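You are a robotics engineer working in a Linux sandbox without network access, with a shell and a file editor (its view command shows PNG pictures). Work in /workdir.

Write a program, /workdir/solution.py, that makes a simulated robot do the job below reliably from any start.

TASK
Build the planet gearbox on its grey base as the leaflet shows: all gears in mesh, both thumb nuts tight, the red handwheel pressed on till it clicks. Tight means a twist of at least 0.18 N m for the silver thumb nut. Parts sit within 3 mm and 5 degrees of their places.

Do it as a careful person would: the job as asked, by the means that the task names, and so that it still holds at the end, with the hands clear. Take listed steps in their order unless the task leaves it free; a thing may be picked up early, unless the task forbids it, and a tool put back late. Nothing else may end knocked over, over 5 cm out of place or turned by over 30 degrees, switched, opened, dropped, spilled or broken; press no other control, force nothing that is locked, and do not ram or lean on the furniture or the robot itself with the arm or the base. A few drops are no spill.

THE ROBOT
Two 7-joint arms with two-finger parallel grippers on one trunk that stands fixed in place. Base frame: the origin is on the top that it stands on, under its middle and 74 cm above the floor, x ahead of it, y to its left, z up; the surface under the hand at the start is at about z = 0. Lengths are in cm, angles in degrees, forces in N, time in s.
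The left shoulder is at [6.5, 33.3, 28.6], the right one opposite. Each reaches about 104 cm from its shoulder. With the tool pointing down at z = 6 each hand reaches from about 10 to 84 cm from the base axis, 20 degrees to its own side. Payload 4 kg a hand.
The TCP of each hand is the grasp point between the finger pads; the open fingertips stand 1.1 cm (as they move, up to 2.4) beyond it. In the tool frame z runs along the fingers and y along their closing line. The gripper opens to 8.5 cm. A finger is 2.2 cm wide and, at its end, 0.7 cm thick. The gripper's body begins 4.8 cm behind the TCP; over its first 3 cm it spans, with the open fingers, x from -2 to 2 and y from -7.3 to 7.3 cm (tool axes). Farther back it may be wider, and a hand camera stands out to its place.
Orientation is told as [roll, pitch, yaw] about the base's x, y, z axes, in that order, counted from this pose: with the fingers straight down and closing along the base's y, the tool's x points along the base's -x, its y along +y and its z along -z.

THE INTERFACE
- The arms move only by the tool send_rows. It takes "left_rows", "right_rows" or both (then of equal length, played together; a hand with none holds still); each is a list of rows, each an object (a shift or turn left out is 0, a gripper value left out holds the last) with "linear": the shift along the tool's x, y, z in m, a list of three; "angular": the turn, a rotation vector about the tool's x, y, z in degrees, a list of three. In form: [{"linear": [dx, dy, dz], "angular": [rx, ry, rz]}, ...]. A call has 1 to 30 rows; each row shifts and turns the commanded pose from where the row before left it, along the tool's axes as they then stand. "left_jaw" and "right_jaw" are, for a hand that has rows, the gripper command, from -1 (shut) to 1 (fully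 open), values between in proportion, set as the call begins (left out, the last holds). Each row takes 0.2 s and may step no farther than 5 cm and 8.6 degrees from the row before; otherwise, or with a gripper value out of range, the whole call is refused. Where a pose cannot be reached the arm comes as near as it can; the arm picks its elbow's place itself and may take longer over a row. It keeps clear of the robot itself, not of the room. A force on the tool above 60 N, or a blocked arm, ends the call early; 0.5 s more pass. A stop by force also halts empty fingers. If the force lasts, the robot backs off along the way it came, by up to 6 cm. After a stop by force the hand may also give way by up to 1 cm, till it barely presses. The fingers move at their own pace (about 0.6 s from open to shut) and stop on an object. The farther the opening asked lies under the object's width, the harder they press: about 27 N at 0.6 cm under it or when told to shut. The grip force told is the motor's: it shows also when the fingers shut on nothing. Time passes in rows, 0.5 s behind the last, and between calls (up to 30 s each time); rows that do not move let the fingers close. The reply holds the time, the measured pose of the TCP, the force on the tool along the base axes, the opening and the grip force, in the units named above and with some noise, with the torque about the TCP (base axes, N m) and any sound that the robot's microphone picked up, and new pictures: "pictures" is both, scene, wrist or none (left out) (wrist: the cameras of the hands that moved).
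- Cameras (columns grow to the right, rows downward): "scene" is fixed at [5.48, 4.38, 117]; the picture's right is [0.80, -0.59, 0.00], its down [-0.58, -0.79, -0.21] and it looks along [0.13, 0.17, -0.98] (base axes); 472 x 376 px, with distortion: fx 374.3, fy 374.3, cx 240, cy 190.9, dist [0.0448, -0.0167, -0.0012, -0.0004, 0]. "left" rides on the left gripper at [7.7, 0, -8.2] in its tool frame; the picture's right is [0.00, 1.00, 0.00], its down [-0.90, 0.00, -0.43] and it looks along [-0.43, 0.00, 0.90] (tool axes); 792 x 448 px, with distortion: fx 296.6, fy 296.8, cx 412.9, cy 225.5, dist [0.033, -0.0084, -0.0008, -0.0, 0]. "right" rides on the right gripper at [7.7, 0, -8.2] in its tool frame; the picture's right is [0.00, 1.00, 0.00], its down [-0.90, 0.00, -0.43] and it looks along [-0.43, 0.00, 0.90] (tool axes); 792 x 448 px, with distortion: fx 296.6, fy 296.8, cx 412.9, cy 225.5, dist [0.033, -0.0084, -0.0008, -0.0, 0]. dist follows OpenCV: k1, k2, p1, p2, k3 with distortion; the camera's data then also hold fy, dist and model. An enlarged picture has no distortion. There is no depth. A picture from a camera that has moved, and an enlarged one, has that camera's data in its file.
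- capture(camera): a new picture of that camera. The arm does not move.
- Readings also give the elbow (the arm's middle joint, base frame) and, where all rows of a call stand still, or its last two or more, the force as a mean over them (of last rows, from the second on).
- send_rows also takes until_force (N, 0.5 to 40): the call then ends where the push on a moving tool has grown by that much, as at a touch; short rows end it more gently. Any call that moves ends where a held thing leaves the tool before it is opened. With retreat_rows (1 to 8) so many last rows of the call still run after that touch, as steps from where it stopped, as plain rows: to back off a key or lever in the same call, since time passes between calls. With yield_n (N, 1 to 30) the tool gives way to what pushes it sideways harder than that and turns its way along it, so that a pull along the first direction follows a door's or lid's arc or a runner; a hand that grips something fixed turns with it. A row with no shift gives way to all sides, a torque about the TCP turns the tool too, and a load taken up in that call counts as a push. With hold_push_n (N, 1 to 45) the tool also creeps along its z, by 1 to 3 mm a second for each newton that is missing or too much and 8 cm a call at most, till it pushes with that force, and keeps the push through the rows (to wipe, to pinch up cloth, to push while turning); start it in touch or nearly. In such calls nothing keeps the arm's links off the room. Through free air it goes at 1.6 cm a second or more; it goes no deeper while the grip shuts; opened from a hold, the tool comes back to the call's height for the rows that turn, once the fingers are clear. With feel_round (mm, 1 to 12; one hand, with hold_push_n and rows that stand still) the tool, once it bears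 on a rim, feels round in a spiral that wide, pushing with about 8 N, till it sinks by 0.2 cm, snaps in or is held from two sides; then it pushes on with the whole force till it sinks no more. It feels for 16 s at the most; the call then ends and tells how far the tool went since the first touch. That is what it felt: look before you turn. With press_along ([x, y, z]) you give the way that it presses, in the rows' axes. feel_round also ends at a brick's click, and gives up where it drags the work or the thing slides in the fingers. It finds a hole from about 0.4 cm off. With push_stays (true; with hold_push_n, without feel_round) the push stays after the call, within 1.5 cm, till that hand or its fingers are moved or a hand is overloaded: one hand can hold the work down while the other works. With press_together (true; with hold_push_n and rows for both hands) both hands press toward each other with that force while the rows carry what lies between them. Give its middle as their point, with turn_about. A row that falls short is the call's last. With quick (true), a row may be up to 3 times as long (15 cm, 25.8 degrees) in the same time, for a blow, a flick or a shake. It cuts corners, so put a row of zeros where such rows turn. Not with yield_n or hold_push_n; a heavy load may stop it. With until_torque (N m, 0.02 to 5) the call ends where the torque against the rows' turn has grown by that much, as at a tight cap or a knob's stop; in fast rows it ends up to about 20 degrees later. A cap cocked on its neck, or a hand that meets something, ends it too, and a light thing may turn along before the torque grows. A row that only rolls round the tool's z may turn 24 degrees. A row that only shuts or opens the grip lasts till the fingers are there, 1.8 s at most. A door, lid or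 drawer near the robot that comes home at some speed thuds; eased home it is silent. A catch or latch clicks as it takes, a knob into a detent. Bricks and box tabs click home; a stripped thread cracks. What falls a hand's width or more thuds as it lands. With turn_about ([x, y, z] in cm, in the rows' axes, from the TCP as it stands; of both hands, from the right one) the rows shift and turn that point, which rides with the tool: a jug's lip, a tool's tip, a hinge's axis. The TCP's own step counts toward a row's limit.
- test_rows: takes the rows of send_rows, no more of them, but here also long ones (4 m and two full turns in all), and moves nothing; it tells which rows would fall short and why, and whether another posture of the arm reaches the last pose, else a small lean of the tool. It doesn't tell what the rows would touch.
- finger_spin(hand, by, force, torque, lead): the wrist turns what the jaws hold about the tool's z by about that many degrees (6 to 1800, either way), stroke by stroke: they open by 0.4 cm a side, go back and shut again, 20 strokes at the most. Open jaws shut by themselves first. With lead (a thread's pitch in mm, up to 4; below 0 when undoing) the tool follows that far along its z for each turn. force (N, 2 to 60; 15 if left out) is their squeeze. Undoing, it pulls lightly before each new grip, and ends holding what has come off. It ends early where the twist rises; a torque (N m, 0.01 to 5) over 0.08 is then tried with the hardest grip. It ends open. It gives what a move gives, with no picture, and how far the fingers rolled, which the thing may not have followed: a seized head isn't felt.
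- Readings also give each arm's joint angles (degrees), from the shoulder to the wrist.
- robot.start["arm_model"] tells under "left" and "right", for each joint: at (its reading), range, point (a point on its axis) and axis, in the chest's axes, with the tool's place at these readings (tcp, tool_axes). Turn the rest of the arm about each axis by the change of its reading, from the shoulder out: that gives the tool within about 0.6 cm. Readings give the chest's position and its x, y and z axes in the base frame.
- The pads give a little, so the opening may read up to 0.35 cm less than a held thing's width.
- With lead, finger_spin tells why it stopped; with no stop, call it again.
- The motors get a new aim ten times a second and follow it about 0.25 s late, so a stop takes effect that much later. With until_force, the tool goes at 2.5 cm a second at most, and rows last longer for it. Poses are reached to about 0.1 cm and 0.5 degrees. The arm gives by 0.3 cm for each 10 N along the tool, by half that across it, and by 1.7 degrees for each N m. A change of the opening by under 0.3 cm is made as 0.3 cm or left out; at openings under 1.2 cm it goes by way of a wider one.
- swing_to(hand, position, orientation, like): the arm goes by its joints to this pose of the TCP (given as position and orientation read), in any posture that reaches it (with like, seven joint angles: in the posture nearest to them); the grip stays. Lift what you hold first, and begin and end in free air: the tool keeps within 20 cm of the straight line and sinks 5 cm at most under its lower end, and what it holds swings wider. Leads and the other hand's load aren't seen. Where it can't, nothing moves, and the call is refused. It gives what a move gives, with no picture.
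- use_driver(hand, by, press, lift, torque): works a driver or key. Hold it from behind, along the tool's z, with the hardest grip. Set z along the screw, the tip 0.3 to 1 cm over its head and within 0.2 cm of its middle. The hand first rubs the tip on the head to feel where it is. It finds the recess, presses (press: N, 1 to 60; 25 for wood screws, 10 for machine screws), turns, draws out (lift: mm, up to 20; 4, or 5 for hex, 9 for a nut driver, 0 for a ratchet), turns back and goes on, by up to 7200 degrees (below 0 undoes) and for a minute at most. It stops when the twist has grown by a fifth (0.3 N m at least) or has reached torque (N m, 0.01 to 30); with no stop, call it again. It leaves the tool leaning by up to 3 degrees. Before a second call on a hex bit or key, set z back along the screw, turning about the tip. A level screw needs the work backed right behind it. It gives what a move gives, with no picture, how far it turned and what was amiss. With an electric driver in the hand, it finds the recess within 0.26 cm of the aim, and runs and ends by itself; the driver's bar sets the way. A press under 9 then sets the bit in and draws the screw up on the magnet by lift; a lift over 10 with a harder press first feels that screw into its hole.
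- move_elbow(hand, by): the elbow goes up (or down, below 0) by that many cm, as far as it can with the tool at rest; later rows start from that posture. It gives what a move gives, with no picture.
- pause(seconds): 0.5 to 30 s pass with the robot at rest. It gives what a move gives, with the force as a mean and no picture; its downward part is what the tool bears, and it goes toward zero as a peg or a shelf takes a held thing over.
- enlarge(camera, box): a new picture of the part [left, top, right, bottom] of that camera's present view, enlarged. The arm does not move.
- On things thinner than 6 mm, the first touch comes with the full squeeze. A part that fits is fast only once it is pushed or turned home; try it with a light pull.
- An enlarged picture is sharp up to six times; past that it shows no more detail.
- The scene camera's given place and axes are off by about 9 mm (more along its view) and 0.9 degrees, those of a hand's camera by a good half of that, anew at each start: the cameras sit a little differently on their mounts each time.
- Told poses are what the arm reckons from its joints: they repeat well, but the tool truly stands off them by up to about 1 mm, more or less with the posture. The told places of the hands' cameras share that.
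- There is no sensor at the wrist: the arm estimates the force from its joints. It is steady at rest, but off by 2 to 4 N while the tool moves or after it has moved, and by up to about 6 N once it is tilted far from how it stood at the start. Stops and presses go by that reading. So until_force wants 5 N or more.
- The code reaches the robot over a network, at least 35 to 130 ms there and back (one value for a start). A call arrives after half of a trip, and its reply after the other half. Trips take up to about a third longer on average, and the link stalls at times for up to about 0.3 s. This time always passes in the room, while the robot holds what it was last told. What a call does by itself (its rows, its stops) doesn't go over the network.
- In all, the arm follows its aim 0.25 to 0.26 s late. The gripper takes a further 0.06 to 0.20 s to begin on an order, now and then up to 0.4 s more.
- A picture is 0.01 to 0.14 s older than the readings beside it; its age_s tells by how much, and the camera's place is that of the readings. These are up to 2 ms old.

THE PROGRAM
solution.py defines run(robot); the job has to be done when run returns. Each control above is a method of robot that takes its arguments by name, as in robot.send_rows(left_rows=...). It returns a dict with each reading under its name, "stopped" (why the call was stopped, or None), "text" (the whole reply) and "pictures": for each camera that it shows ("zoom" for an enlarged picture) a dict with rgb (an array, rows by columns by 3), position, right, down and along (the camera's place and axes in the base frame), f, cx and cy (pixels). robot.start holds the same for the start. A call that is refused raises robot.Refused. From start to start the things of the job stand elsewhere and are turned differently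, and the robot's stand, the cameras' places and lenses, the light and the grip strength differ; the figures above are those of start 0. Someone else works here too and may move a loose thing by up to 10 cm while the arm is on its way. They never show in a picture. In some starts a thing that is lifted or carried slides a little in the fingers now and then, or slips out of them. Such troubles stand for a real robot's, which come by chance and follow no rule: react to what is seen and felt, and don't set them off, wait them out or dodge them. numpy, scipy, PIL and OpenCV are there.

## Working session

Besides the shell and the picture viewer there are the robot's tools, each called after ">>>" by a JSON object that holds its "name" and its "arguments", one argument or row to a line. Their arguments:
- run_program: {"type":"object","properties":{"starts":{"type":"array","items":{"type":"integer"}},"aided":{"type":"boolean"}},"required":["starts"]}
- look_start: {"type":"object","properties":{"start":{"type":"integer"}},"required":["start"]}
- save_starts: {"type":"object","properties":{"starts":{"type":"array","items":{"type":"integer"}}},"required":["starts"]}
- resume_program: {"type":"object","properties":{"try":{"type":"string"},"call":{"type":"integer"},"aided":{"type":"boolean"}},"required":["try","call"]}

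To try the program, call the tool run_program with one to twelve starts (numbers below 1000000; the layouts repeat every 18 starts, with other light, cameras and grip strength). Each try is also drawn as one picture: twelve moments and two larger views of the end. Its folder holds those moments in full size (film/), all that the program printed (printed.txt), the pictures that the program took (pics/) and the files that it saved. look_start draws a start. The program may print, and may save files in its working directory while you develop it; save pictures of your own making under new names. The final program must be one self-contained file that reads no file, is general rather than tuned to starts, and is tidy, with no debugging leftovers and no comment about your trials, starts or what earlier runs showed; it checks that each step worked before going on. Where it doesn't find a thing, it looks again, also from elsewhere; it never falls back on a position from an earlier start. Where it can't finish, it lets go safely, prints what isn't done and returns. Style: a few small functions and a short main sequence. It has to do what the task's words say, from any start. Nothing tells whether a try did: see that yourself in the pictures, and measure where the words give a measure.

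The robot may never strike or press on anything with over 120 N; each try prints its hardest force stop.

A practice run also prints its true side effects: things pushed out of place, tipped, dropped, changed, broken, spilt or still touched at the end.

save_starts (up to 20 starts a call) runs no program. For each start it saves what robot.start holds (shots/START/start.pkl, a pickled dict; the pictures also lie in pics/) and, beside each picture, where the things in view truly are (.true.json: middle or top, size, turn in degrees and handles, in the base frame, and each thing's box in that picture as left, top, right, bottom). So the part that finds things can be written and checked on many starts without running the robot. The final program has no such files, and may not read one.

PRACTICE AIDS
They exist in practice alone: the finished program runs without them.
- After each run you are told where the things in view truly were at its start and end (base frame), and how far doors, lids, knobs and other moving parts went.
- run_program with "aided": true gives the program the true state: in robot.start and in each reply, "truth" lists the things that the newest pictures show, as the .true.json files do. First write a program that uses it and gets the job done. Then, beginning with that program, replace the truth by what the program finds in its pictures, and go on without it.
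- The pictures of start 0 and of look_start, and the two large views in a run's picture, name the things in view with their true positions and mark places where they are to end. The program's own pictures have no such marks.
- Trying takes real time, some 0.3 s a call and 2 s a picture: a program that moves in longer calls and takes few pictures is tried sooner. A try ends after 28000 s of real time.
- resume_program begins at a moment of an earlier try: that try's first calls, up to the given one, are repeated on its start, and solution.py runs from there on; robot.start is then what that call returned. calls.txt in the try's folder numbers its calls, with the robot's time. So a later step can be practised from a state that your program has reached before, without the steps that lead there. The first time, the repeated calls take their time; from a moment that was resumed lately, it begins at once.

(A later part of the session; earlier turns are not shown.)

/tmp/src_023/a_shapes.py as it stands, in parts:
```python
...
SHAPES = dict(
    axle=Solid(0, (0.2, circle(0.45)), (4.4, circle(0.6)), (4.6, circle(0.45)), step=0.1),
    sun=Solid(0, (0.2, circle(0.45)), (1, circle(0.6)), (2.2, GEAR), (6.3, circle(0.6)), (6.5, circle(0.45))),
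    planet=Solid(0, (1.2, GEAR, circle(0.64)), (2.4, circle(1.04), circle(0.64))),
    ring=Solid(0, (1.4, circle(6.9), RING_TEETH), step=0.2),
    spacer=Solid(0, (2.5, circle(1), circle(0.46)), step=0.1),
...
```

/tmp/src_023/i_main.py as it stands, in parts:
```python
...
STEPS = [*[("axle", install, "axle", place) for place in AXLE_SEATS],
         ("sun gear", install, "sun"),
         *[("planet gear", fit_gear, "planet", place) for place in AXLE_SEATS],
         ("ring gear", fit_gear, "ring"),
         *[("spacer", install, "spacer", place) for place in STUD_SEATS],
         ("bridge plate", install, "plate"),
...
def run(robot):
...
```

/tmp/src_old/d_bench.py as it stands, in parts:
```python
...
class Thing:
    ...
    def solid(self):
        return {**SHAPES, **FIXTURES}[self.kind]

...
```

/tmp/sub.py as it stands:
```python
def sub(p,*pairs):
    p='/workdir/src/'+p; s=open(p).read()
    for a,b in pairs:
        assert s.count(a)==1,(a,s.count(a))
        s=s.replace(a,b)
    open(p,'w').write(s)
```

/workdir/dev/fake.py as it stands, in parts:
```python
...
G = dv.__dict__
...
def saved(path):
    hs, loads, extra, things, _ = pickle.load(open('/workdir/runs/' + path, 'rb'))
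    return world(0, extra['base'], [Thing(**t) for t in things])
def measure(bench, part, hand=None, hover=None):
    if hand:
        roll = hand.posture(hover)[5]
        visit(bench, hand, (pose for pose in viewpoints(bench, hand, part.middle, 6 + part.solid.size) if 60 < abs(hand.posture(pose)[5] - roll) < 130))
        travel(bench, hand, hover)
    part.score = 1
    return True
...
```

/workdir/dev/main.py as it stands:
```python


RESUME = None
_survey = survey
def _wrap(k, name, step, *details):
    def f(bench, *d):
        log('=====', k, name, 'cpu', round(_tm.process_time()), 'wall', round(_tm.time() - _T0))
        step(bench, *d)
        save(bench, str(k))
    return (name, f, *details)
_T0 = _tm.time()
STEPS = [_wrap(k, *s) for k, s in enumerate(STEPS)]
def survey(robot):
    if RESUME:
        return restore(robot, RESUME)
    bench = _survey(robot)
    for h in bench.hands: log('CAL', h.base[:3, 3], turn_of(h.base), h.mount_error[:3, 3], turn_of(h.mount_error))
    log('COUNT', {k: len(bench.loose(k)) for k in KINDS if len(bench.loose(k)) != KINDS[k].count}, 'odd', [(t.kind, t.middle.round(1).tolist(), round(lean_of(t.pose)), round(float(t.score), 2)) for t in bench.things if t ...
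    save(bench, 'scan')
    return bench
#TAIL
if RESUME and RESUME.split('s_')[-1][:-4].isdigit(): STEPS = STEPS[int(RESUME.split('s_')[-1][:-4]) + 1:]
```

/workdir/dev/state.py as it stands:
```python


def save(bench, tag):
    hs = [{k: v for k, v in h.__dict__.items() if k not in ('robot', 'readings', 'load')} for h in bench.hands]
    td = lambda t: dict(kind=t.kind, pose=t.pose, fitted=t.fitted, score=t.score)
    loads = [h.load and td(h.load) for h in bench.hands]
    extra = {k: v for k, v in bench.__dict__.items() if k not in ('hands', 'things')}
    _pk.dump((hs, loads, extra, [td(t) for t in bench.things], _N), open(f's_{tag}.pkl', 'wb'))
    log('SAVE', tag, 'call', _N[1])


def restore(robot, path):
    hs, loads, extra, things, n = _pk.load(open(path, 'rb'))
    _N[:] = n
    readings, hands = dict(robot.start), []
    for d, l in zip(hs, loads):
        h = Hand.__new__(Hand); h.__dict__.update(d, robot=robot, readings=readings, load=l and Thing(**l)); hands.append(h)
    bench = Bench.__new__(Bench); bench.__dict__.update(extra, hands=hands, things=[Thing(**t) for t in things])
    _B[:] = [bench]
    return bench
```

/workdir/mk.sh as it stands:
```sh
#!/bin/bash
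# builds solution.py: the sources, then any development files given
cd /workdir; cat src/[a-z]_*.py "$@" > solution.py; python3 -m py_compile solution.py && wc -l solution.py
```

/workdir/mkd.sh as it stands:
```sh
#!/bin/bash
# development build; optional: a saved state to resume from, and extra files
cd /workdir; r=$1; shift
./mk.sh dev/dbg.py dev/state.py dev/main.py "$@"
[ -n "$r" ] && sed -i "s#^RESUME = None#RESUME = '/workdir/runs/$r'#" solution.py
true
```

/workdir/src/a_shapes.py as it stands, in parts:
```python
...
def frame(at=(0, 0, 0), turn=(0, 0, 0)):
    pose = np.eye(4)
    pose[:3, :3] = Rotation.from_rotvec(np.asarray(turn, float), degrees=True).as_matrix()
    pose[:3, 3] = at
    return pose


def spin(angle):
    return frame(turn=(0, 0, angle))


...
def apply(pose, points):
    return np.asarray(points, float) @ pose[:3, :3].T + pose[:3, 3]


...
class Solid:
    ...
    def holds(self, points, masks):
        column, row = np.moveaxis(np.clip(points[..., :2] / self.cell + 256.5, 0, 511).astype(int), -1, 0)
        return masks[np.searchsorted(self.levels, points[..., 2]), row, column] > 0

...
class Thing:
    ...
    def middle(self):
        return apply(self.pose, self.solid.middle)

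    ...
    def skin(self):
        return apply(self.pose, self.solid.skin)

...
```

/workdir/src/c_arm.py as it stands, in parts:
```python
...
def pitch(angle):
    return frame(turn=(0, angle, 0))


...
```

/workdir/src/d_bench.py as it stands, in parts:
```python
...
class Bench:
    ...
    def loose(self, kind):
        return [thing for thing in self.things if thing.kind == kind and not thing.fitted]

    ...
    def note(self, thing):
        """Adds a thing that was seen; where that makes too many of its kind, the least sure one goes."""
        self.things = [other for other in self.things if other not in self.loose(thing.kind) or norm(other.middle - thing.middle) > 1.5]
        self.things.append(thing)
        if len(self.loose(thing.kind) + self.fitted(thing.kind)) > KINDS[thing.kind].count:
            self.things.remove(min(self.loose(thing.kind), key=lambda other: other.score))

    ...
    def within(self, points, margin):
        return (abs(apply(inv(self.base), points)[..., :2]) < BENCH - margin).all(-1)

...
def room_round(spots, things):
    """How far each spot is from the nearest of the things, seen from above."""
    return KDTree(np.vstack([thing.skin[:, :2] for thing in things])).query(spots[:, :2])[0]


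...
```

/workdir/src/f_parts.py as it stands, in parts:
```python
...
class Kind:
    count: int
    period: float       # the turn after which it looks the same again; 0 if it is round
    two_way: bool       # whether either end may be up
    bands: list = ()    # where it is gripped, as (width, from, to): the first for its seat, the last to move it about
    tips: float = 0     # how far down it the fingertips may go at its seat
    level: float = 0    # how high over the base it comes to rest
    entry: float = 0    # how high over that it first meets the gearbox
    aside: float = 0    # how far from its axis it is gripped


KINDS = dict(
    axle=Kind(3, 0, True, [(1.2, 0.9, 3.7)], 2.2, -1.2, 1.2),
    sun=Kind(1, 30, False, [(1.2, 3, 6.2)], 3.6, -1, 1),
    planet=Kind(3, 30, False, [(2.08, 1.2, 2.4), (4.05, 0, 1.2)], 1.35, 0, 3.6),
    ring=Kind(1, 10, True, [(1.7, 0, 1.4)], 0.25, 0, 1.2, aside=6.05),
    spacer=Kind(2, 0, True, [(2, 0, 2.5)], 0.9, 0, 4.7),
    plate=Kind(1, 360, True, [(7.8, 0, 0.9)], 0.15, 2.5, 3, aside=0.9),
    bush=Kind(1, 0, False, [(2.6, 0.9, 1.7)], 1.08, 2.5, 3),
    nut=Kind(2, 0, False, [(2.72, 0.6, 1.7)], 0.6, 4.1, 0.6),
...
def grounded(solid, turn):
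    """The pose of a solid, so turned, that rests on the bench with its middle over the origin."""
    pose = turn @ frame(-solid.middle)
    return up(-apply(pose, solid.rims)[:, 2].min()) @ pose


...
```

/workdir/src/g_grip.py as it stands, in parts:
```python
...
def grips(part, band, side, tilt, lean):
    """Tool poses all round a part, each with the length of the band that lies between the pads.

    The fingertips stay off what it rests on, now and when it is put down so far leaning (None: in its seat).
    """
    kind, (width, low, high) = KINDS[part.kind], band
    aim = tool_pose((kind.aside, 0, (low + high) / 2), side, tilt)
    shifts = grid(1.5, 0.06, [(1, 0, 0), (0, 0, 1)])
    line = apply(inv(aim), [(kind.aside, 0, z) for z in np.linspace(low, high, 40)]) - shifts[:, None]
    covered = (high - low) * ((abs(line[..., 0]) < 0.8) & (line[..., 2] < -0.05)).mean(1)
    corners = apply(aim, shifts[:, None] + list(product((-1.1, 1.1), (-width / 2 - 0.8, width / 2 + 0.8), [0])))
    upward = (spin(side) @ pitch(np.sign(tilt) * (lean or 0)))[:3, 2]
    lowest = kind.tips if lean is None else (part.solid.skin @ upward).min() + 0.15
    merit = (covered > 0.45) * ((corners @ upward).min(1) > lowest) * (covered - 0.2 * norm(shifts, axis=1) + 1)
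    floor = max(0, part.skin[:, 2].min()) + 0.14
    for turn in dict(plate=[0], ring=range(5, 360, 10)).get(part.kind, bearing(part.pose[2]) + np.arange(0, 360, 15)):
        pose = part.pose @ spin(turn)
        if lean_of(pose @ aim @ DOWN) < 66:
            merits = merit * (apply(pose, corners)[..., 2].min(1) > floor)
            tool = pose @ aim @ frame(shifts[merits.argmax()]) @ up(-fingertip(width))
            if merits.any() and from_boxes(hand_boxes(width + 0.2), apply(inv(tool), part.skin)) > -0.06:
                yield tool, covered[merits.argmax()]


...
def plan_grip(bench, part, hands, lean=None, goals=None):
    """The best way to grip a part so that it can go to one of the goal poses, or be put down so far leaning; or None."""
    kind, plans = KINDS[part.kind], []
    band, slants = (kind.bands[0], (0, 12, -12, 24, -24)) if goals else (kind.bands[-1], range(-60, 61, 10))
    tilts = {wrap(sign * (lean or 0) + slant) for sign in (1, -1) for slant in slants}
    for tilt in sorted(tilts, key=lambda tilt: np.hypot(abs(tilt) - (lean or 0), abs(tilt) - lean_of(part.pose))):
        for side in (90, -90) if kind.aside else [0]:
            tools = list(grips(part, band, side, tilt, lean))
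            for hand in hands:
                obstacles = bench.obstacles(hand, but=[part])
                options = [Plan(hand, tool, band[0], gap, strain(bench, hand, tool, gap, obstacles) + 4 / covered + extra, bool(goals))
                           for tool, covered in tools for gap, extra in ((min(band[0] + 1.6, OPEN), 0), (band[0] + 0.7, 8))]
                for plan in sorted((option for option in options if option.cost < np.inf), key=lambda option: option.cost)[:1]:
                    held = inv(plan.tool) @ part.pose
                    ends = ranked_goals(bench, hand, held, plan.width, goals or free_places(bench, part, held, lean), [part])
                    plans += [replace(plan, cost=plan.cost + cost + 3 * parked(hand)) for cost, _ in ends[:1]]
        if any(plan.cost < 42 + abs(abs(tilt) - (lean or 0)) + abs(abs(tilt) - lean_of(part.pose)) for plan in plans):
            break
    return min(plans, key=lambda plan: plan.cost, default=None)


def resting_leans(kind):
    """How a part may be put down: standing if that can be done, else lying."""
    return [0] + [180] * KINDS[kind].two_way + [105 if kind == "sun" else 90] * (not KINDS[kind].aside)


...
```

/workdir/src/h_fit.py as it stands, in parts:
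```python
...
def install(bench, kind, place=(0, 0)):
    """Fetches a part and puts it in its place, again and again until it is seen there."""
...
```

```bash
cd /workdir && cat > /tmp/fuzz.py <<'E'
import sys; sys.path.insert(0,'/workdir/dev')
from fake import *
EV=[]
def lg(*a):
    if a[0]=='PLAN': EV.append(f'{a[1][:2]}{a[2][0].upper()}{a[4]}')
    if a[0]=='ASIDE': EV.append(f'>{a[3]}')
    if a[0]=='TROUBLE': EV.append('!'+str(a[1])[:26])
    if a[0]=='DRAW': EV.append('DRAW' if a[4]<np.inf else 'nodraw')
G['log']=lg
_draw=G['draw_out']
def draw2(bench,part):
    n=len(bench.robot.trace); _draw(bench,part)
    if len(bench.robot.trace)>n:
        tr=bench.robot.trace; d=(tr[-2][1]-tr[-3][1])[:3,3]*(1,1,0); bench.note(Thing(part.kind,frame(d)@part.pose))
G['draw_out']=draw2
LEANS=dict(axle=[90],sun=[35,108],planet=[180,90,135,0],spacer=[90,0],bush=[180,65,90,0],nut=[180,90,0],wheel=[180,42,0],ring=[0],plate=[0])
RUNS=['023_start0','023_start5','023_start7','023_start8','023_start14','023_start1','022_start12','021_start3']
def scene(seed):
    R=np.random.default_rng(seed); run=RUNS[seed%len(RUNS)]
    k=int(R.choice([0,2,3,4,6,7,8,9,10,11,12,14,16])); _,step,kind,*place=STEPS[k]
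    b=saved(f'{run}/s_{k-1 if k else "scan"}.pkl')
    for t in b.things: t.score=1
    parts=b.loose(kind); part=parts[R.integers(len(parts))]
    b.things=[t for t in b.things if t not in parts]
    lean=R.choice(LEANS[kind])
    for _ in range(500):
        at=b.base[:3,3]+(part.middle-b.base[:3,3])*R.random()**.5+R.normal(0,6,3); at[2]=0
        p=Thing(kind,frame(at)@grounded(part.solid,spin(R.random()*360)@pitch(lean)@spin(R.random()*360)))
        if b.within(p.skin,1).all() and room_round(p.skin,b.things).min()>0.3 and not any(t.solid.holds(apply(inv(t.pose),p.middle),t.solid.filled) for t in b.things): break
    b.things.append(p); b.last_seen=p.middle
    near=min((round(room_round(p.skin,[t]).min(),1),t.kind) for t in b.things if t is not p)
    return b,kind,place,f'{seed} {run[9:]} {kind} {lean} {p.middle[:2].round()} {near[1]} {near[0]}'
if __name__=='__main__':
  for seed in (range(*map(int,sys.argv[1].split(':'))) if ':' in sys.argv[1] else map(int,sys.argv[1].split(','))):
    b,kind,place,txt=scene(seed); EV.clear(); t=time.time()
    G['ATTEMPTS']=8
    try: install(b,kind,*place); ok='ok'
    except Trouble as e: ok='FAIL'
    print(ok,txt,' '.join(EV)[:110],round(time.time()-t),'s',flush=True)
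E
export OMP_NUM_THREADS=1 OPENBLAS_NUM_THREADS=1; (timeout 560 python3 /tmp/fuzz.py 0:200:2 > /tmp/o1.txt 2>&1 & timeout 560 python3 /tmp/fuzz.py 1:200:2 > /tmp/o2.txt 2>&1; wait); cat /tmp/o1.txt /tmp/o2.txt | sort -k1,1 -k4,5 | cut -c1-170
```

```text
FAIL 14 12 axle 90 [ 14. -33.] post 0.9 axL30 >180 axL10 >180 axL0 >180 axL0 >180 axL0 >180 axL0 >180 axL0 >180 axL0 41 s
FAIL 47 3 axle 90 [46. -4.] leaflet 5.1 axL30 >180 axR0 >180 axR0 >180 axR0 >180 axR0 >180 axR0 >180 axR0 >180 axR0 38 s
FAIL 57 5 axle 90 [ 28. -52.] holder 3.7 axR40 >180 axR0 >180 axR0 >180 axR0 >180 axR0 >180 axR0 >180 axR0 >180 axR0 30 s
FAIL 81 5 axle 90 [ 15. -15.] spacer 0.7 spL0 >0 axL30 >180 axL10 >180 axL0 >180 axL0 >180 axL0 >180 axL0 >180 axL0 28 s
FAIL 94 12 axle 90 [ 24. -18.] base 2.1 axL30 >180 axL10 >180 axL0 >180 axL0 >180 axL0 >180 axL0 >180 axL0 >180 axL0 30 s
FAIL 53 1 bush 180 [27. -1.] base 1.4 DRAW !no bush is to be found whe DRAW !no bush is to be found whe DRAW !no bush is to be found whe DRAW !no bu 19 s
FAIL 85 1 bush 180 [19.  1.] nut 6.5 DRAW !no bush is to be found whe DRAW !no bush is to be found whe DRAW !no bush is to be found whe DRAW !no bu 16 s
FAIL 91 8 bush 65 [ -1. -25.] post 4.0 nodraw !no bush is to be found whe nodraw !no bush is to be found whe nodraw !no bush is to be found whe nodra 16 s
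ok 107 8 axle 90 [20.  6.] base 0.9 axR20 >0 axR0 8 s
ok 108 14 axle 90 [ 40. -38.] sun 2.2 axR0 >90 axR30 >0 axR0 10 s
ok 11 8 axle 90 [37. -6.] base 1.5 axR0 >90 axL30 >0 axR0 12 s
ok 117 1 axle 90 [ 40. -22.] holder 2.3 axR40 >0 axR0 5 s
ok 123 8 axle 90 [ 25. -17.] holder 1.7 axL15 >90 axR30 >0 axR0 9 s
ok 23 3 axle 90 [27. -1.] base 1.5 axR30 >0 axR12 7 s
ok 27 8 axle 90 [ 24. -20.] holder 1.2 axL15 >90 axR30 >0 axR0 12 s
ok 30 12 axle 90 [ 17. -17.] base 8.4 axL30 >0 axL0 5 s
ok 34 7 axle 90 [ 25. -20.] holder 6.1 axL0 >90 axL30 >0 axR0 10 s
ok 35 8 axle 90 [19. 13.] base 0.4 axR0 >90 axR30 >0 axR0 13 s
ok 42 7 axle 90 [28. -5.] sun 0.7 suL0 >0 axL30 >0 axR0 10 s
ok 48 0 axle 90 [40.  2.] plate 0.9 axL0 >90 axL30 >0 axR0 11 s
ok 49 5 axle 90 [ 13. -30.] post 0.4 axL30 >0 axR0 6 s
ok 69 1 axle 90 [ 53. -23.] wheel 3.0 axR40 >0 axR0 5 s
ok 77 1 axle 90 [ 56. -19.] plate 0.8 axR30 >0 axR0 5 s
ok 79 3 axle 90 [46.  8.] base 2.0 axR0 >90 axR30 >0 axL0 10 s
ok 97 5 axle 90 [ 24. -53.] holder 3.6 axR30 >0 axR0 6 s
ok 100 14 bush 0 [45. -4.] base 1.6 buL0 8 s
ok 104 0 bush 0 [12. -5.] mast 3.5 buL0 6 s
ok 17 5 bush 0 [ 21. -35.] holder 4.4 buL0 4 s
ok 4 14 bush 0 [ 39. -12.] holder 1.8 buR0 8 s
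ok 82 7 bush 0 [ 52. -32.] holder 15.4 buR0 4 s
ok 130 7 bush 65 [ 49. -28.] holder 11.5 buR35 >0 buR0 6 s
ok 78 12 bush 65 [ 24. -49.] wheel 4.8 buR37 >0 buR0 8 s
ok 8 0 bush 65 [  4. -12.] mast 5.6 buL15 >90 buR50 >0 buR0 14 s
ok 83 8 bush 65 [  5. -16.] nut 8.0 buL15 >90 buL30 >0 buL0 11 s
ok 128 0 bush 90 [14.  3.] mast 5.2 buR0 >90 buL52 >0 buR0 16 s
ok 122 7 nut 0 [19. -3.] base 8.0 nuL0 5 s
ok 124 14 nut 0 [ 19. -34.] post 6.5 nuL0 3 s
ok 13 1 nut 0 [ 24. -11.] holder 6.8 nuL0 4 s
ok 50 7 nut 0 [21. -8.] holder 9.3 nuL0 4 s
ok 59 8 nut 0 [25. -7.] holder 1.6 nuL0 5 s
ok 73 5 nut 0 [ 46. -28.] leaflet 3.3 nuR12 4 s
ok 80 0 nut 0 [26. -6.] holder 4.7 nuL0 4 s
ok 96 0 nut 0 [12. -5.] mast 3.7 nuL0 3 s
ok 10 7 nut 180 [ 30. -27.] holder 1.8 nuL50 >90 nuR33 >0 nuR12 11 s
ok 132 14 nut 180 [ 16. -28.] post 4.1 nuL50 >90 nuR30 >0 nuL0 12 s
ok 2 7 nut 180 [44. 15.] base 0.9 DRAW !no nut is to be found wher nuL50 >90 nuR33 >0 nuR12 19 s
ok 20 14 nut 180 [ 19. -24.] post 8.5 nuL50 >90 nuR30 >0 nuL0 17 s
ok 3 8 nut 180 [ 9. -5.] mast 1.2 nuL50 >90 nuR18 >90 nuR52 >0 nuR0 20 s
ok 32 0 nut 180 [22.  1.] holder 8.1 nuR50 >90 nuR40 >0 nuR12 13 s
ok 0 0 nut 90 [30.  6.] holder 0.4 nuL15 >90 nuR30 >0 nuL0 13 s
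ok 134 12 nut 90 [ 48. -34.] leaflet 5.4 nuR50 >0 nuL0 9 s
ok 18 7 nut 90 [ 33. -29.] holder 3.4 nuL0 >90 nuL40 >0 nuL0 14 s
ok 22 12 nut 90 [ 28. -21.] base 1.3 nuL33 >0 nuL0 9 s
ok 26 7 nut 90 [ 23. -18.] holder 7.3 nuR52 >0 nuL0 7 s
ok 33 5 nut 90 [39.  9.] leaflet 8.3 nuR52 >0 nuR0 7 s
ok 67 8 nut 90 [13.  8.] mast 6.3 nuR15 >90 nuR33 >0 nuR0 11 s
ok 89 5 nut 90 [43. 14.] leaflet 4.7 nuL15 >90 nuR30 >0 nuR0 13 s
ok 101 1 planet 0 [28. 41.] ring 1.9 plL12 3 s
ok 105 5 planet 0 [16. 22.] post 7.6 plR0 3 s
ok 113 5 planet 0 [41. 31.] leaflet 13.6 plL0 3 s
ok 120 0 planet 0 [18. 48.] ring 4.3 plR24 4 s
ok 51 8 planet 0 [31. 39.] ring 1.6 plL12 3 s
ok 98 7 planet 0 [13. 53.] post 13.8 plL12 3 s
ok 116 14 planet 135 [41. 39.] leaflet 9.7 plL28 >90 plR30 >0 plL0 12 s
ok 56 0 planet 135 [14. 48.] ring 7.2 plL45 >90 plL40 >0 plL0 7 s
ok 126 12 planet 180 [52.  9.] leaflet 0.8 plR50 >90 plL40 >0 plR0 8 s
ok 36 14 planet 180 [25. 29.] ring 10.1 plR50 >90 plR33 >0 plL0 10 s
ok 54 12 planet 180 [51. 34.] leaflet 20.6 plR50 >90 plL40 >0 plL0 7 s
ok 121 5 planet 90 [17.  0.] base 4.1 plL0 >90 plL40 >0 plL0 14 s
ok 21 1 planet 90 [26. 30.] ring 4.9 plR0 >90 plR30 >0 plR12 10 s
ok 24 0 planet 90 [15. 47.] ring 7.3 plL30 >90 plL33 >0 plL0 10 s
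ok 38 12 planet 90 [55. 21.] leaflet 7.6 plL0 >90 plR30 >0 plL0 9 s
ok 115 8 plate 0 [42. -6.] base 0.9 plL0 3 s
ok 28 14 plate 0 [ 48. -28.] holder 2.6 plR0 2 s
ok 41 5 plate 0 [ 44. -32.] nut 0.7 plR12 3 s
ok 44 14 plate 0 [ 49. -23.] leaflet 4.6 plR0 2 s
ok 5 1 plate 0 [51. -7.] leaflet 3.1 plR0 2 s
ok 70 12 plate 0 [ 47. -28.] leaflet 0.8 DRAW !no plate is to be found wh plR0 4 s
ok 75 8 plate 0 [ 48. -22.] leaflet 6.0 plR0 2 s
ok 84 14 plate 0 [ 47. -19.] holder 0.5 plL0 2 s
ok 87 3 plate 0 [ 57. -20.] leaflet 2.4 plR0 2 s
ok 90 7 plate 0 [ 46. -13.] holder 0.4 plL0 2 s
ok 102 12 ring 0 [13. 21.] post 1.0 riR0 5 s
ok 118 12 ring 0 [26. 13.] base 3.4 riR0 8 s
ok 119 3 ring 0 [13. 47.] post 3.7 riR24 4 s
ok 125 1 ring 0 [36. 37.] base 4.6 riR0 5 s
ok 6 12 ring 0 [19. 19.] post 6.7 riR0 5 s
ok 61 1 ring 0 [43. 31.] base 0.8 riL0 6 s
ok 62 12 ring 0 [20.  9.] base 2.0 riR0 7 s
ok 63 3 ring 0 [ 5. 54.] post 8.9 riL12 4 s
ok 9 5 ring 0 [32.  8.] base 0.9 riL0 8 s
ok 92 14 ring 0 [16. 19.] post 4.7 riR0 6 s
ok 95 3 ring 0 [29. 54.] post 18.5 riL0 5 s
ok 1 5 spacer 0 [ 44. -36.] plate 0.5 spR12 3 s
ok 106 7 spacer 0 [23. 20.] base 2.4 spR0 5 s
ok 109 1 spacer 0 [ 23. -25.] holder 8.1 spL0 3 s
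ok 110 12 spacer 0 [ 35. -51.] wheel 4.8 spR0 4 s
ok 111 3 spacer 0 [20. 23.] base 5.7 spR0 4 s
ok 127 3 spacer 0 [24.  9.] base 2.3 spR0 5 s
ok 16 0 spacer 0 [28. -0.] holder 3.1 spR0 5 s
ok 25 5 spacer 0 [  9. -15.] mast 10.1 spL0 4 s
ok 31 3 spacer 0 [19. 25.] base 7.4 spR0 4 s
ok 40 0 spacer 0 [23.  5.] nut 1.8 spR0 3 s
ok 58 7 spacer 0 [43. 24.] base 1.0 spR0 3 s
ok 64 0 spacer 0 [28.  0.] holder 2.3 spR0 3 s
ok 68 14 spacer 0 [21.  3.] nut 0.3 spR0 4 s
ok 76 14 spacer 0 [ 24. -22.] nut 6.3 spL0 3 s
ok 88 0 spacer 0 [32.  9.] holder 0.7 spR0 4 s
ok 103 3 spacer 90 [15. 37.] post 3.7 spR18 >90 spR40 >0 spR0 12 s
ok 12 14 spacer 90 [ 22. -20.] nut 7.8 spL30 >0 spL0 8 s
ok 129 5 spacer 90 [ 35. -28.] plate 0.6 spR30 >0 spR0 5 s
ok 131 8 spacer 90 [39.  5.] base 0.7 DRAW !no spacer is to be found w spL50 >0 spR0 13 s
ok 19 8 spacer 90 [ 50. -18.] plate 6.7 spR40 >0 spR0 6 s
ok 43 8 spacer 90 [25. -5.] base 1.0 spL0 >90 spR50 >0 spR0 14 s
ok 46 12 spacer 90 [ 29. -36.] holder 1.8 spL15 >90 spL40 >0 spL0 11 s
ok 114 7 sun 108 [27. -6.] holder 1.9 suR3 >105 suR55 >0 suL12 15 s
ok 37 1 sun 108 [46.  4.] base 2.4 suR3 >105 suR55 >0 suL0 11 s
ok 74 7 sun 108 [24. -7.] holder 5.0 suL3 >105 suR57 >0 suL12 11 s
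ok 112 0 sun 35 [48.  6.] plate 1.0 suL15 >0 suL0 5 s
ok 60 14 sun 35 [45.  3.] base 0.8 suR15 >0 suR0 5 s
ok 65 5 sun 35 [ 41. -12.] base 1.9 suL15 >0 suL0 5 s
ok 15 3 wheel 0 [  9. -23.] post 3.1 whL12 4 s
ok 55 3 wheel 0 [15. -9.] mast 8.1 whL0 3 s
ok 66 7 wheel 0 [ 14. -26.] post 3.0 whL12 4 s
ok 72 0 wheel 0 [ 34. -19.] holder 4.1 whL0 3 s
ok 93 1 wheel 0 [ 51. -12.] leaflet 10.2 whR0 4 s
ok 29 1 wheel 180 [ 43. -16.] holder 4.0 whL50 >90 whR33 >0 whR12 14 s
ok 71 3 wheel 180 [ 20. -12.] holder 9.3 whL50 >90 whR33 >0 whR12 10 s
ok 39 3 wheel 42 [ 22. -17.] holder 7.6 whL22 >0 whL0 7 s
ok 45 1 wheel 42 [ 45. -10.] holder 6.0 whL22 >0 whL0 7 s
ok 52 14 wheel 42 [ 36. -37.] holder 2.1 whR26 >0 whR0 5 s
ok 7 3 wheel 42 [ 15. -24.] post 5.5 whL26 >0 whL0 6 s
ok 86 12 wheel 42 [ 16. -30.] post 2.8 whL23 >0 whL0 5 s
ok 99 8 wheel 42 [ 24. -24.] holder 0.5 whL15 >0 whR0 7 s
```

```bash
cd /workdir && cat > /tmp/e3.py <<'E'
import sys; sys.path.insert(0,'/tmp')
from sub import sub
sub('f_parts.py',
 ("""(width, from, to): the first for its seat, the last to move it about""","""(width, from, to); only the first will do for its seat"""),
 ("[(2.6, 0.9, 1.7)]","[(2.56, 0.9, 1.7), (1.76, 0, 0.9)]"))
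sub('g_grip.py',
 ("""    band, slants = (kind.bands[0], (0, 12, -12, 24, -24)) if goals else (kind.bands[-1], range(-60, 61, 10))
""","""    bands, slants = (kind.bands[:1], (0, 12, -12, 24, -24)) if goals else (kind.bands, range(-60, 61, 10))
"""),
 ("""        for side in (90, -90) if kind.aside else [0]:
""","""        for band, side in product(bands, (90, -90) if kind.aside else [0]):
"""))
E
python3 /tmp/e3.py; sed -i 's/^    part.score = 1$/    part.score = 1\n    if KINDS[part.kind].two_way and lean_of(part.pose) > 100: part.pose = part.pose @ frame(part.solid.middle) @ pitch(180) @ frame(-part.solid.middle)/' dev/fake.py
export OMP_NUM_THREADS=1 OPENBLAS_NUM_THREADS=1; (timeout 560 python3 /tmp/fuzz.py 14,47,57,53,126,116,21 > /tmp/o1.txt 2>&1 & timeout 560 python3 /tmp/fuzz.py 81,94,85,36,54,128,8 > /tmp/o2.txt 2>&1; wait); cat /tmp/o1.txt /tmp/o2.txt | sort -k1,1 -k4,5 | cut -c1-170; ./mkd.sh
```

```text
FAIL 53 1 bush 180 [27. -1.] base 1.4 DRAW !no bush is to be found whe DRAW !no bush is to be found whe DRAW !no bush is to be found whe DRAW !no bu 22 s
FAIL 85 1 bush 180 [19.  1.] nut 6.5 DRAW !no bush is to be found whe DRAW !no bush is to be found whe DRAW !no bush is to be found whe DRAW !no bu 19 s
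ok 14 12 axle 90 [ 14. -33.] post 0.9 axL30 >180 axL12 7 s
ok 47 3 axle 90 [46. -4.] leaflet 5.1 axL30 >180 axR0 6 s
ok 57 5 axle 90 [ 28. -52.] holder 3.7 axR40 >180 axR0 6 s
ok 81 5 axle 90 [ 15. -15.] spacer 0.7 spL0 >0 axL30 >180 axL12 11 s
ok 94 12 axle 90 [ 24. -18.] base 2.1 axL30 >180 axL12 6 s
ok 8 0 bush 65 [  4. -12.] mast 5.6 buL15 >90 buR50 >0 buR0 13 s
ok 128 0 bush 90 [14.  3.] mast 5.2 buR0 >90 buL52 >0 buR0 14 s
ok 116 14 planet 135 [41. 39.] leaflet 9.7 plL28 >90 plR30 >0 plL0 10 s
ok 126 12 planet 180 [52.  9.] leaflet 0.8 plR50 >90 plL40 >0 plR0 7 s
ok 36 14 planet 180 [25. 29.] ring 10.1 plR50 >90 plR33 >0 plL0 8 s
ok 54 12 planet 180 [51. 34.] leaflet 20.6 plR50 >90 plL40 >0 plL0 7 s
ok 21 1 planet 90 [26. 30.] ring 4.9 plR0 >90 plR30 >0 plR12 9 s
1577 solution.py
```

```bash
cd /workdir && cat > /tmp/e4.py <<'E'
import sys; sys.path.insert(0,'/tmp')
from sub import sub
sub('f_parts.py',("[(2.56, 0.9, 1.7), (1.76, 0, 0.9)]","[(2.56, 0.9, 1.7)]"))
sub('g_grip.py',
 ("""[105 if kind == "sun" else 90] * (not KINDS[kind].aside)""","""([] if KINDS[kind].aside else [105] if kind == "sun" else [90, 105])"""))
E
python3 /tmp/e4.py; export OMP_NUM_THREADS=1 OPENBLAS_NUM_THREADS=1; python3 /tmp/fuzz.py 53,85
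```

```text
FAIL 53 1 bush 180 [27. -1.] base 1.4 DRAW !no bush is to be found whe DRAW !no bush is to be found whe DRAW !no bush is to be found whe DRAW !no bu 22 s
FAIL 85 1 bush 180 [19.  1.] nut 6.5 DRAW !no bush is to be found whe DRAW !no bush is to be found whe DRAW !no bush is to be found whe DRAW !no bu 19 s
```

```bash
cd /workdir && cat > /tmp/t28.py <<'E'
import sys; sys.path.insert(0,'/tmp')
from fuzz import *
for kind in ('bush','nut','wheel'):
  part=Thing(kind,frame((30,0,0))@grounded(SHAPES[kind],pitch(180)))
  for lean in (90,105):
    print(kind,lean,[(t,[round(c,2) for _,c in list(grips(part,KINDS[kind].bands[0],0,t,lean))[:1]]) for t in range(lean+20,lean+61,10)])
E
python3 /tmp/t28.py
```

```text
bush 90 [(110, []), (120, []), (130, []), (140, []), (150, [])]
bush 105 [(125, []), (135, []), (145, []), (155, []), (165, [])]
nut 90 [(110, []), (120, [np.float64(0.63)]), (130, [np.float64(0.58)]), (140, []), (150, [])]
nut 105 [(125, [np.float64(0.63)]), (135, [np.float64(0.66)]), (145, [np.float64(0.72)]), (155, [np.float64(0.63)]), (165, [np.float64(0.69)])]
wheel 90 [(110, []), (120, [np.float64(0.95)]), (130, [np.float64(0.95)]), (140, [np.float64(0.98)]), (150, [np.float64(0.98)])]
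wheel 105 [(125, [np.float64(0.95)]), (135, [np.float64(0.92)]), (145, [np.float64(1.01)]), (155, [np.float64(1.03)]), (165, [np.float64(1.06)])]
```

```bash
cd /workdir && cat > /tmp/e5.py <<'E'
import sys; sys.path.insert(0,'/tmp')
from sub import sub
sub('f_parts.py',("[(2.56, 0.9, 1.7)]","[(2.56, 0.9, 1.7), (1.76, 0, 0.9)]"))
sub('g_grip.py',
 ("""([] if KINDS[kind].aside else [105] if kind == "sun" else [90, 105])""","""[105 if kind == "sun" else 90] * (not KINDS[kind].aside)"""),
 ("""    The fingertips stay off what it rests on, now and when""","""    The fingertips stay off its wider portions and off what it rests on, now and when"""),
 ("""    merit = (covered > 0.45) * ((corners @ upward).min(1) > lowest) * (covered""","""    skin = apply(inv(aim), part.solid.skin)
    wider = skin[abs(abs(skin[:, 1]) - width / 2 - 1) < 0.8] - shifts[:, None]
    clear = ((abs(wider[..., 0]) > 1.1) | (wider[..., 2] > 0.03)).all(1) & ((corners @ upward).min(1) > lowest)
    merit = (covered > 0.45) * clear * (covered"""))
E
python3 /tmp/e5.py; export OMP_NUM_THREADS=1 OPENBLAS_NUM_THREADS=1; (python3 /tmp/fuzz.py 53,85,126,116,21,114,112,102,119 >/tmp/o1.txt & python3 /tmp/fuzz.py 115,41,101,120,29,39,10,22,8,130 > /tmp/o2.txt; wait); cat /tmp/o1.txt /tmp/o2.txt | cut -c1-150
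```

```text
ok 53 1 bush 180 [27. -1.] base 1.4 DRAW !no bush is to be found whe buL50 >90 buR33 >0 buR0 16 s
ok 85 1 bush 180 [19.  1.] nut 6.5 DRAW !no bush is to be found whe buR50 >90 buR52 >0 buL0 15 s
ok 126 12 planet 180 [52.  9.] leaflet 0.8 plR50 >90 plL40 >0 plR0 9 s
ok 116 14 planet 135 [41. 39.] leaflet 9.7 plL28 >90 plR30 >0 plL0 12 s
ok 21 1 planet 90 [26. 30.] ring 4.9 plR33 >0 plL0 6 s
ok 114 7 sun 108 [27. -6.] holder 1.9 suR3 >105 suR55 >0 suL12 17 s
ok 112 0 sun 35 [48.  6.] plate 1.0 suL15 >0 suL0 4 s
ok 102 12 ring 0 [13. 21.] post 1.0 riR0 5 s
ok 119 3 ring 0 [13. 47.] post 3.7 riR24 4 s
ok 115 8 plate 0 [42. -6.] base 0.9 plL0 3 s
ok 41 5 plate 0 [ 44. -32.] nut 0.7 plR12 2 s
ok 101 1 planet 0 [28. 41.] ring 1.9 plL12 2 s
ok 120 0 planet 0 [18. 48.] ring 4.3 plR24 3 s
ok 29 1 wheel 180 [ 43. -16.] holder 4.0 whL50 >90 whR33 >0 whR12 10 s
ok 39 3 wheel 42 [ 22. -17.] holder 7.6 whL22 >0 whL0 5 s
ok 10 7 nut 180 [ 30. -27.] holder 1.8 nuL50 >90 nuR33 >0 nuR12 10 s
ok 22 12 nut 90 [ 28. -21.] base 1.3 nuL33 >0 nuL0 8 s
ok 8 0 bush 65 [  4. -12.] mast 5.6 buL15 >90 buR52 >0 buL0 14 s
ok 130 7 bush 65 [ 49. -28.] holder 11.5 buR35 >0 buR0 6 s
```

```bash
cd /workdir && ./mkd.sh
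```

```text
1580 solution.py
```

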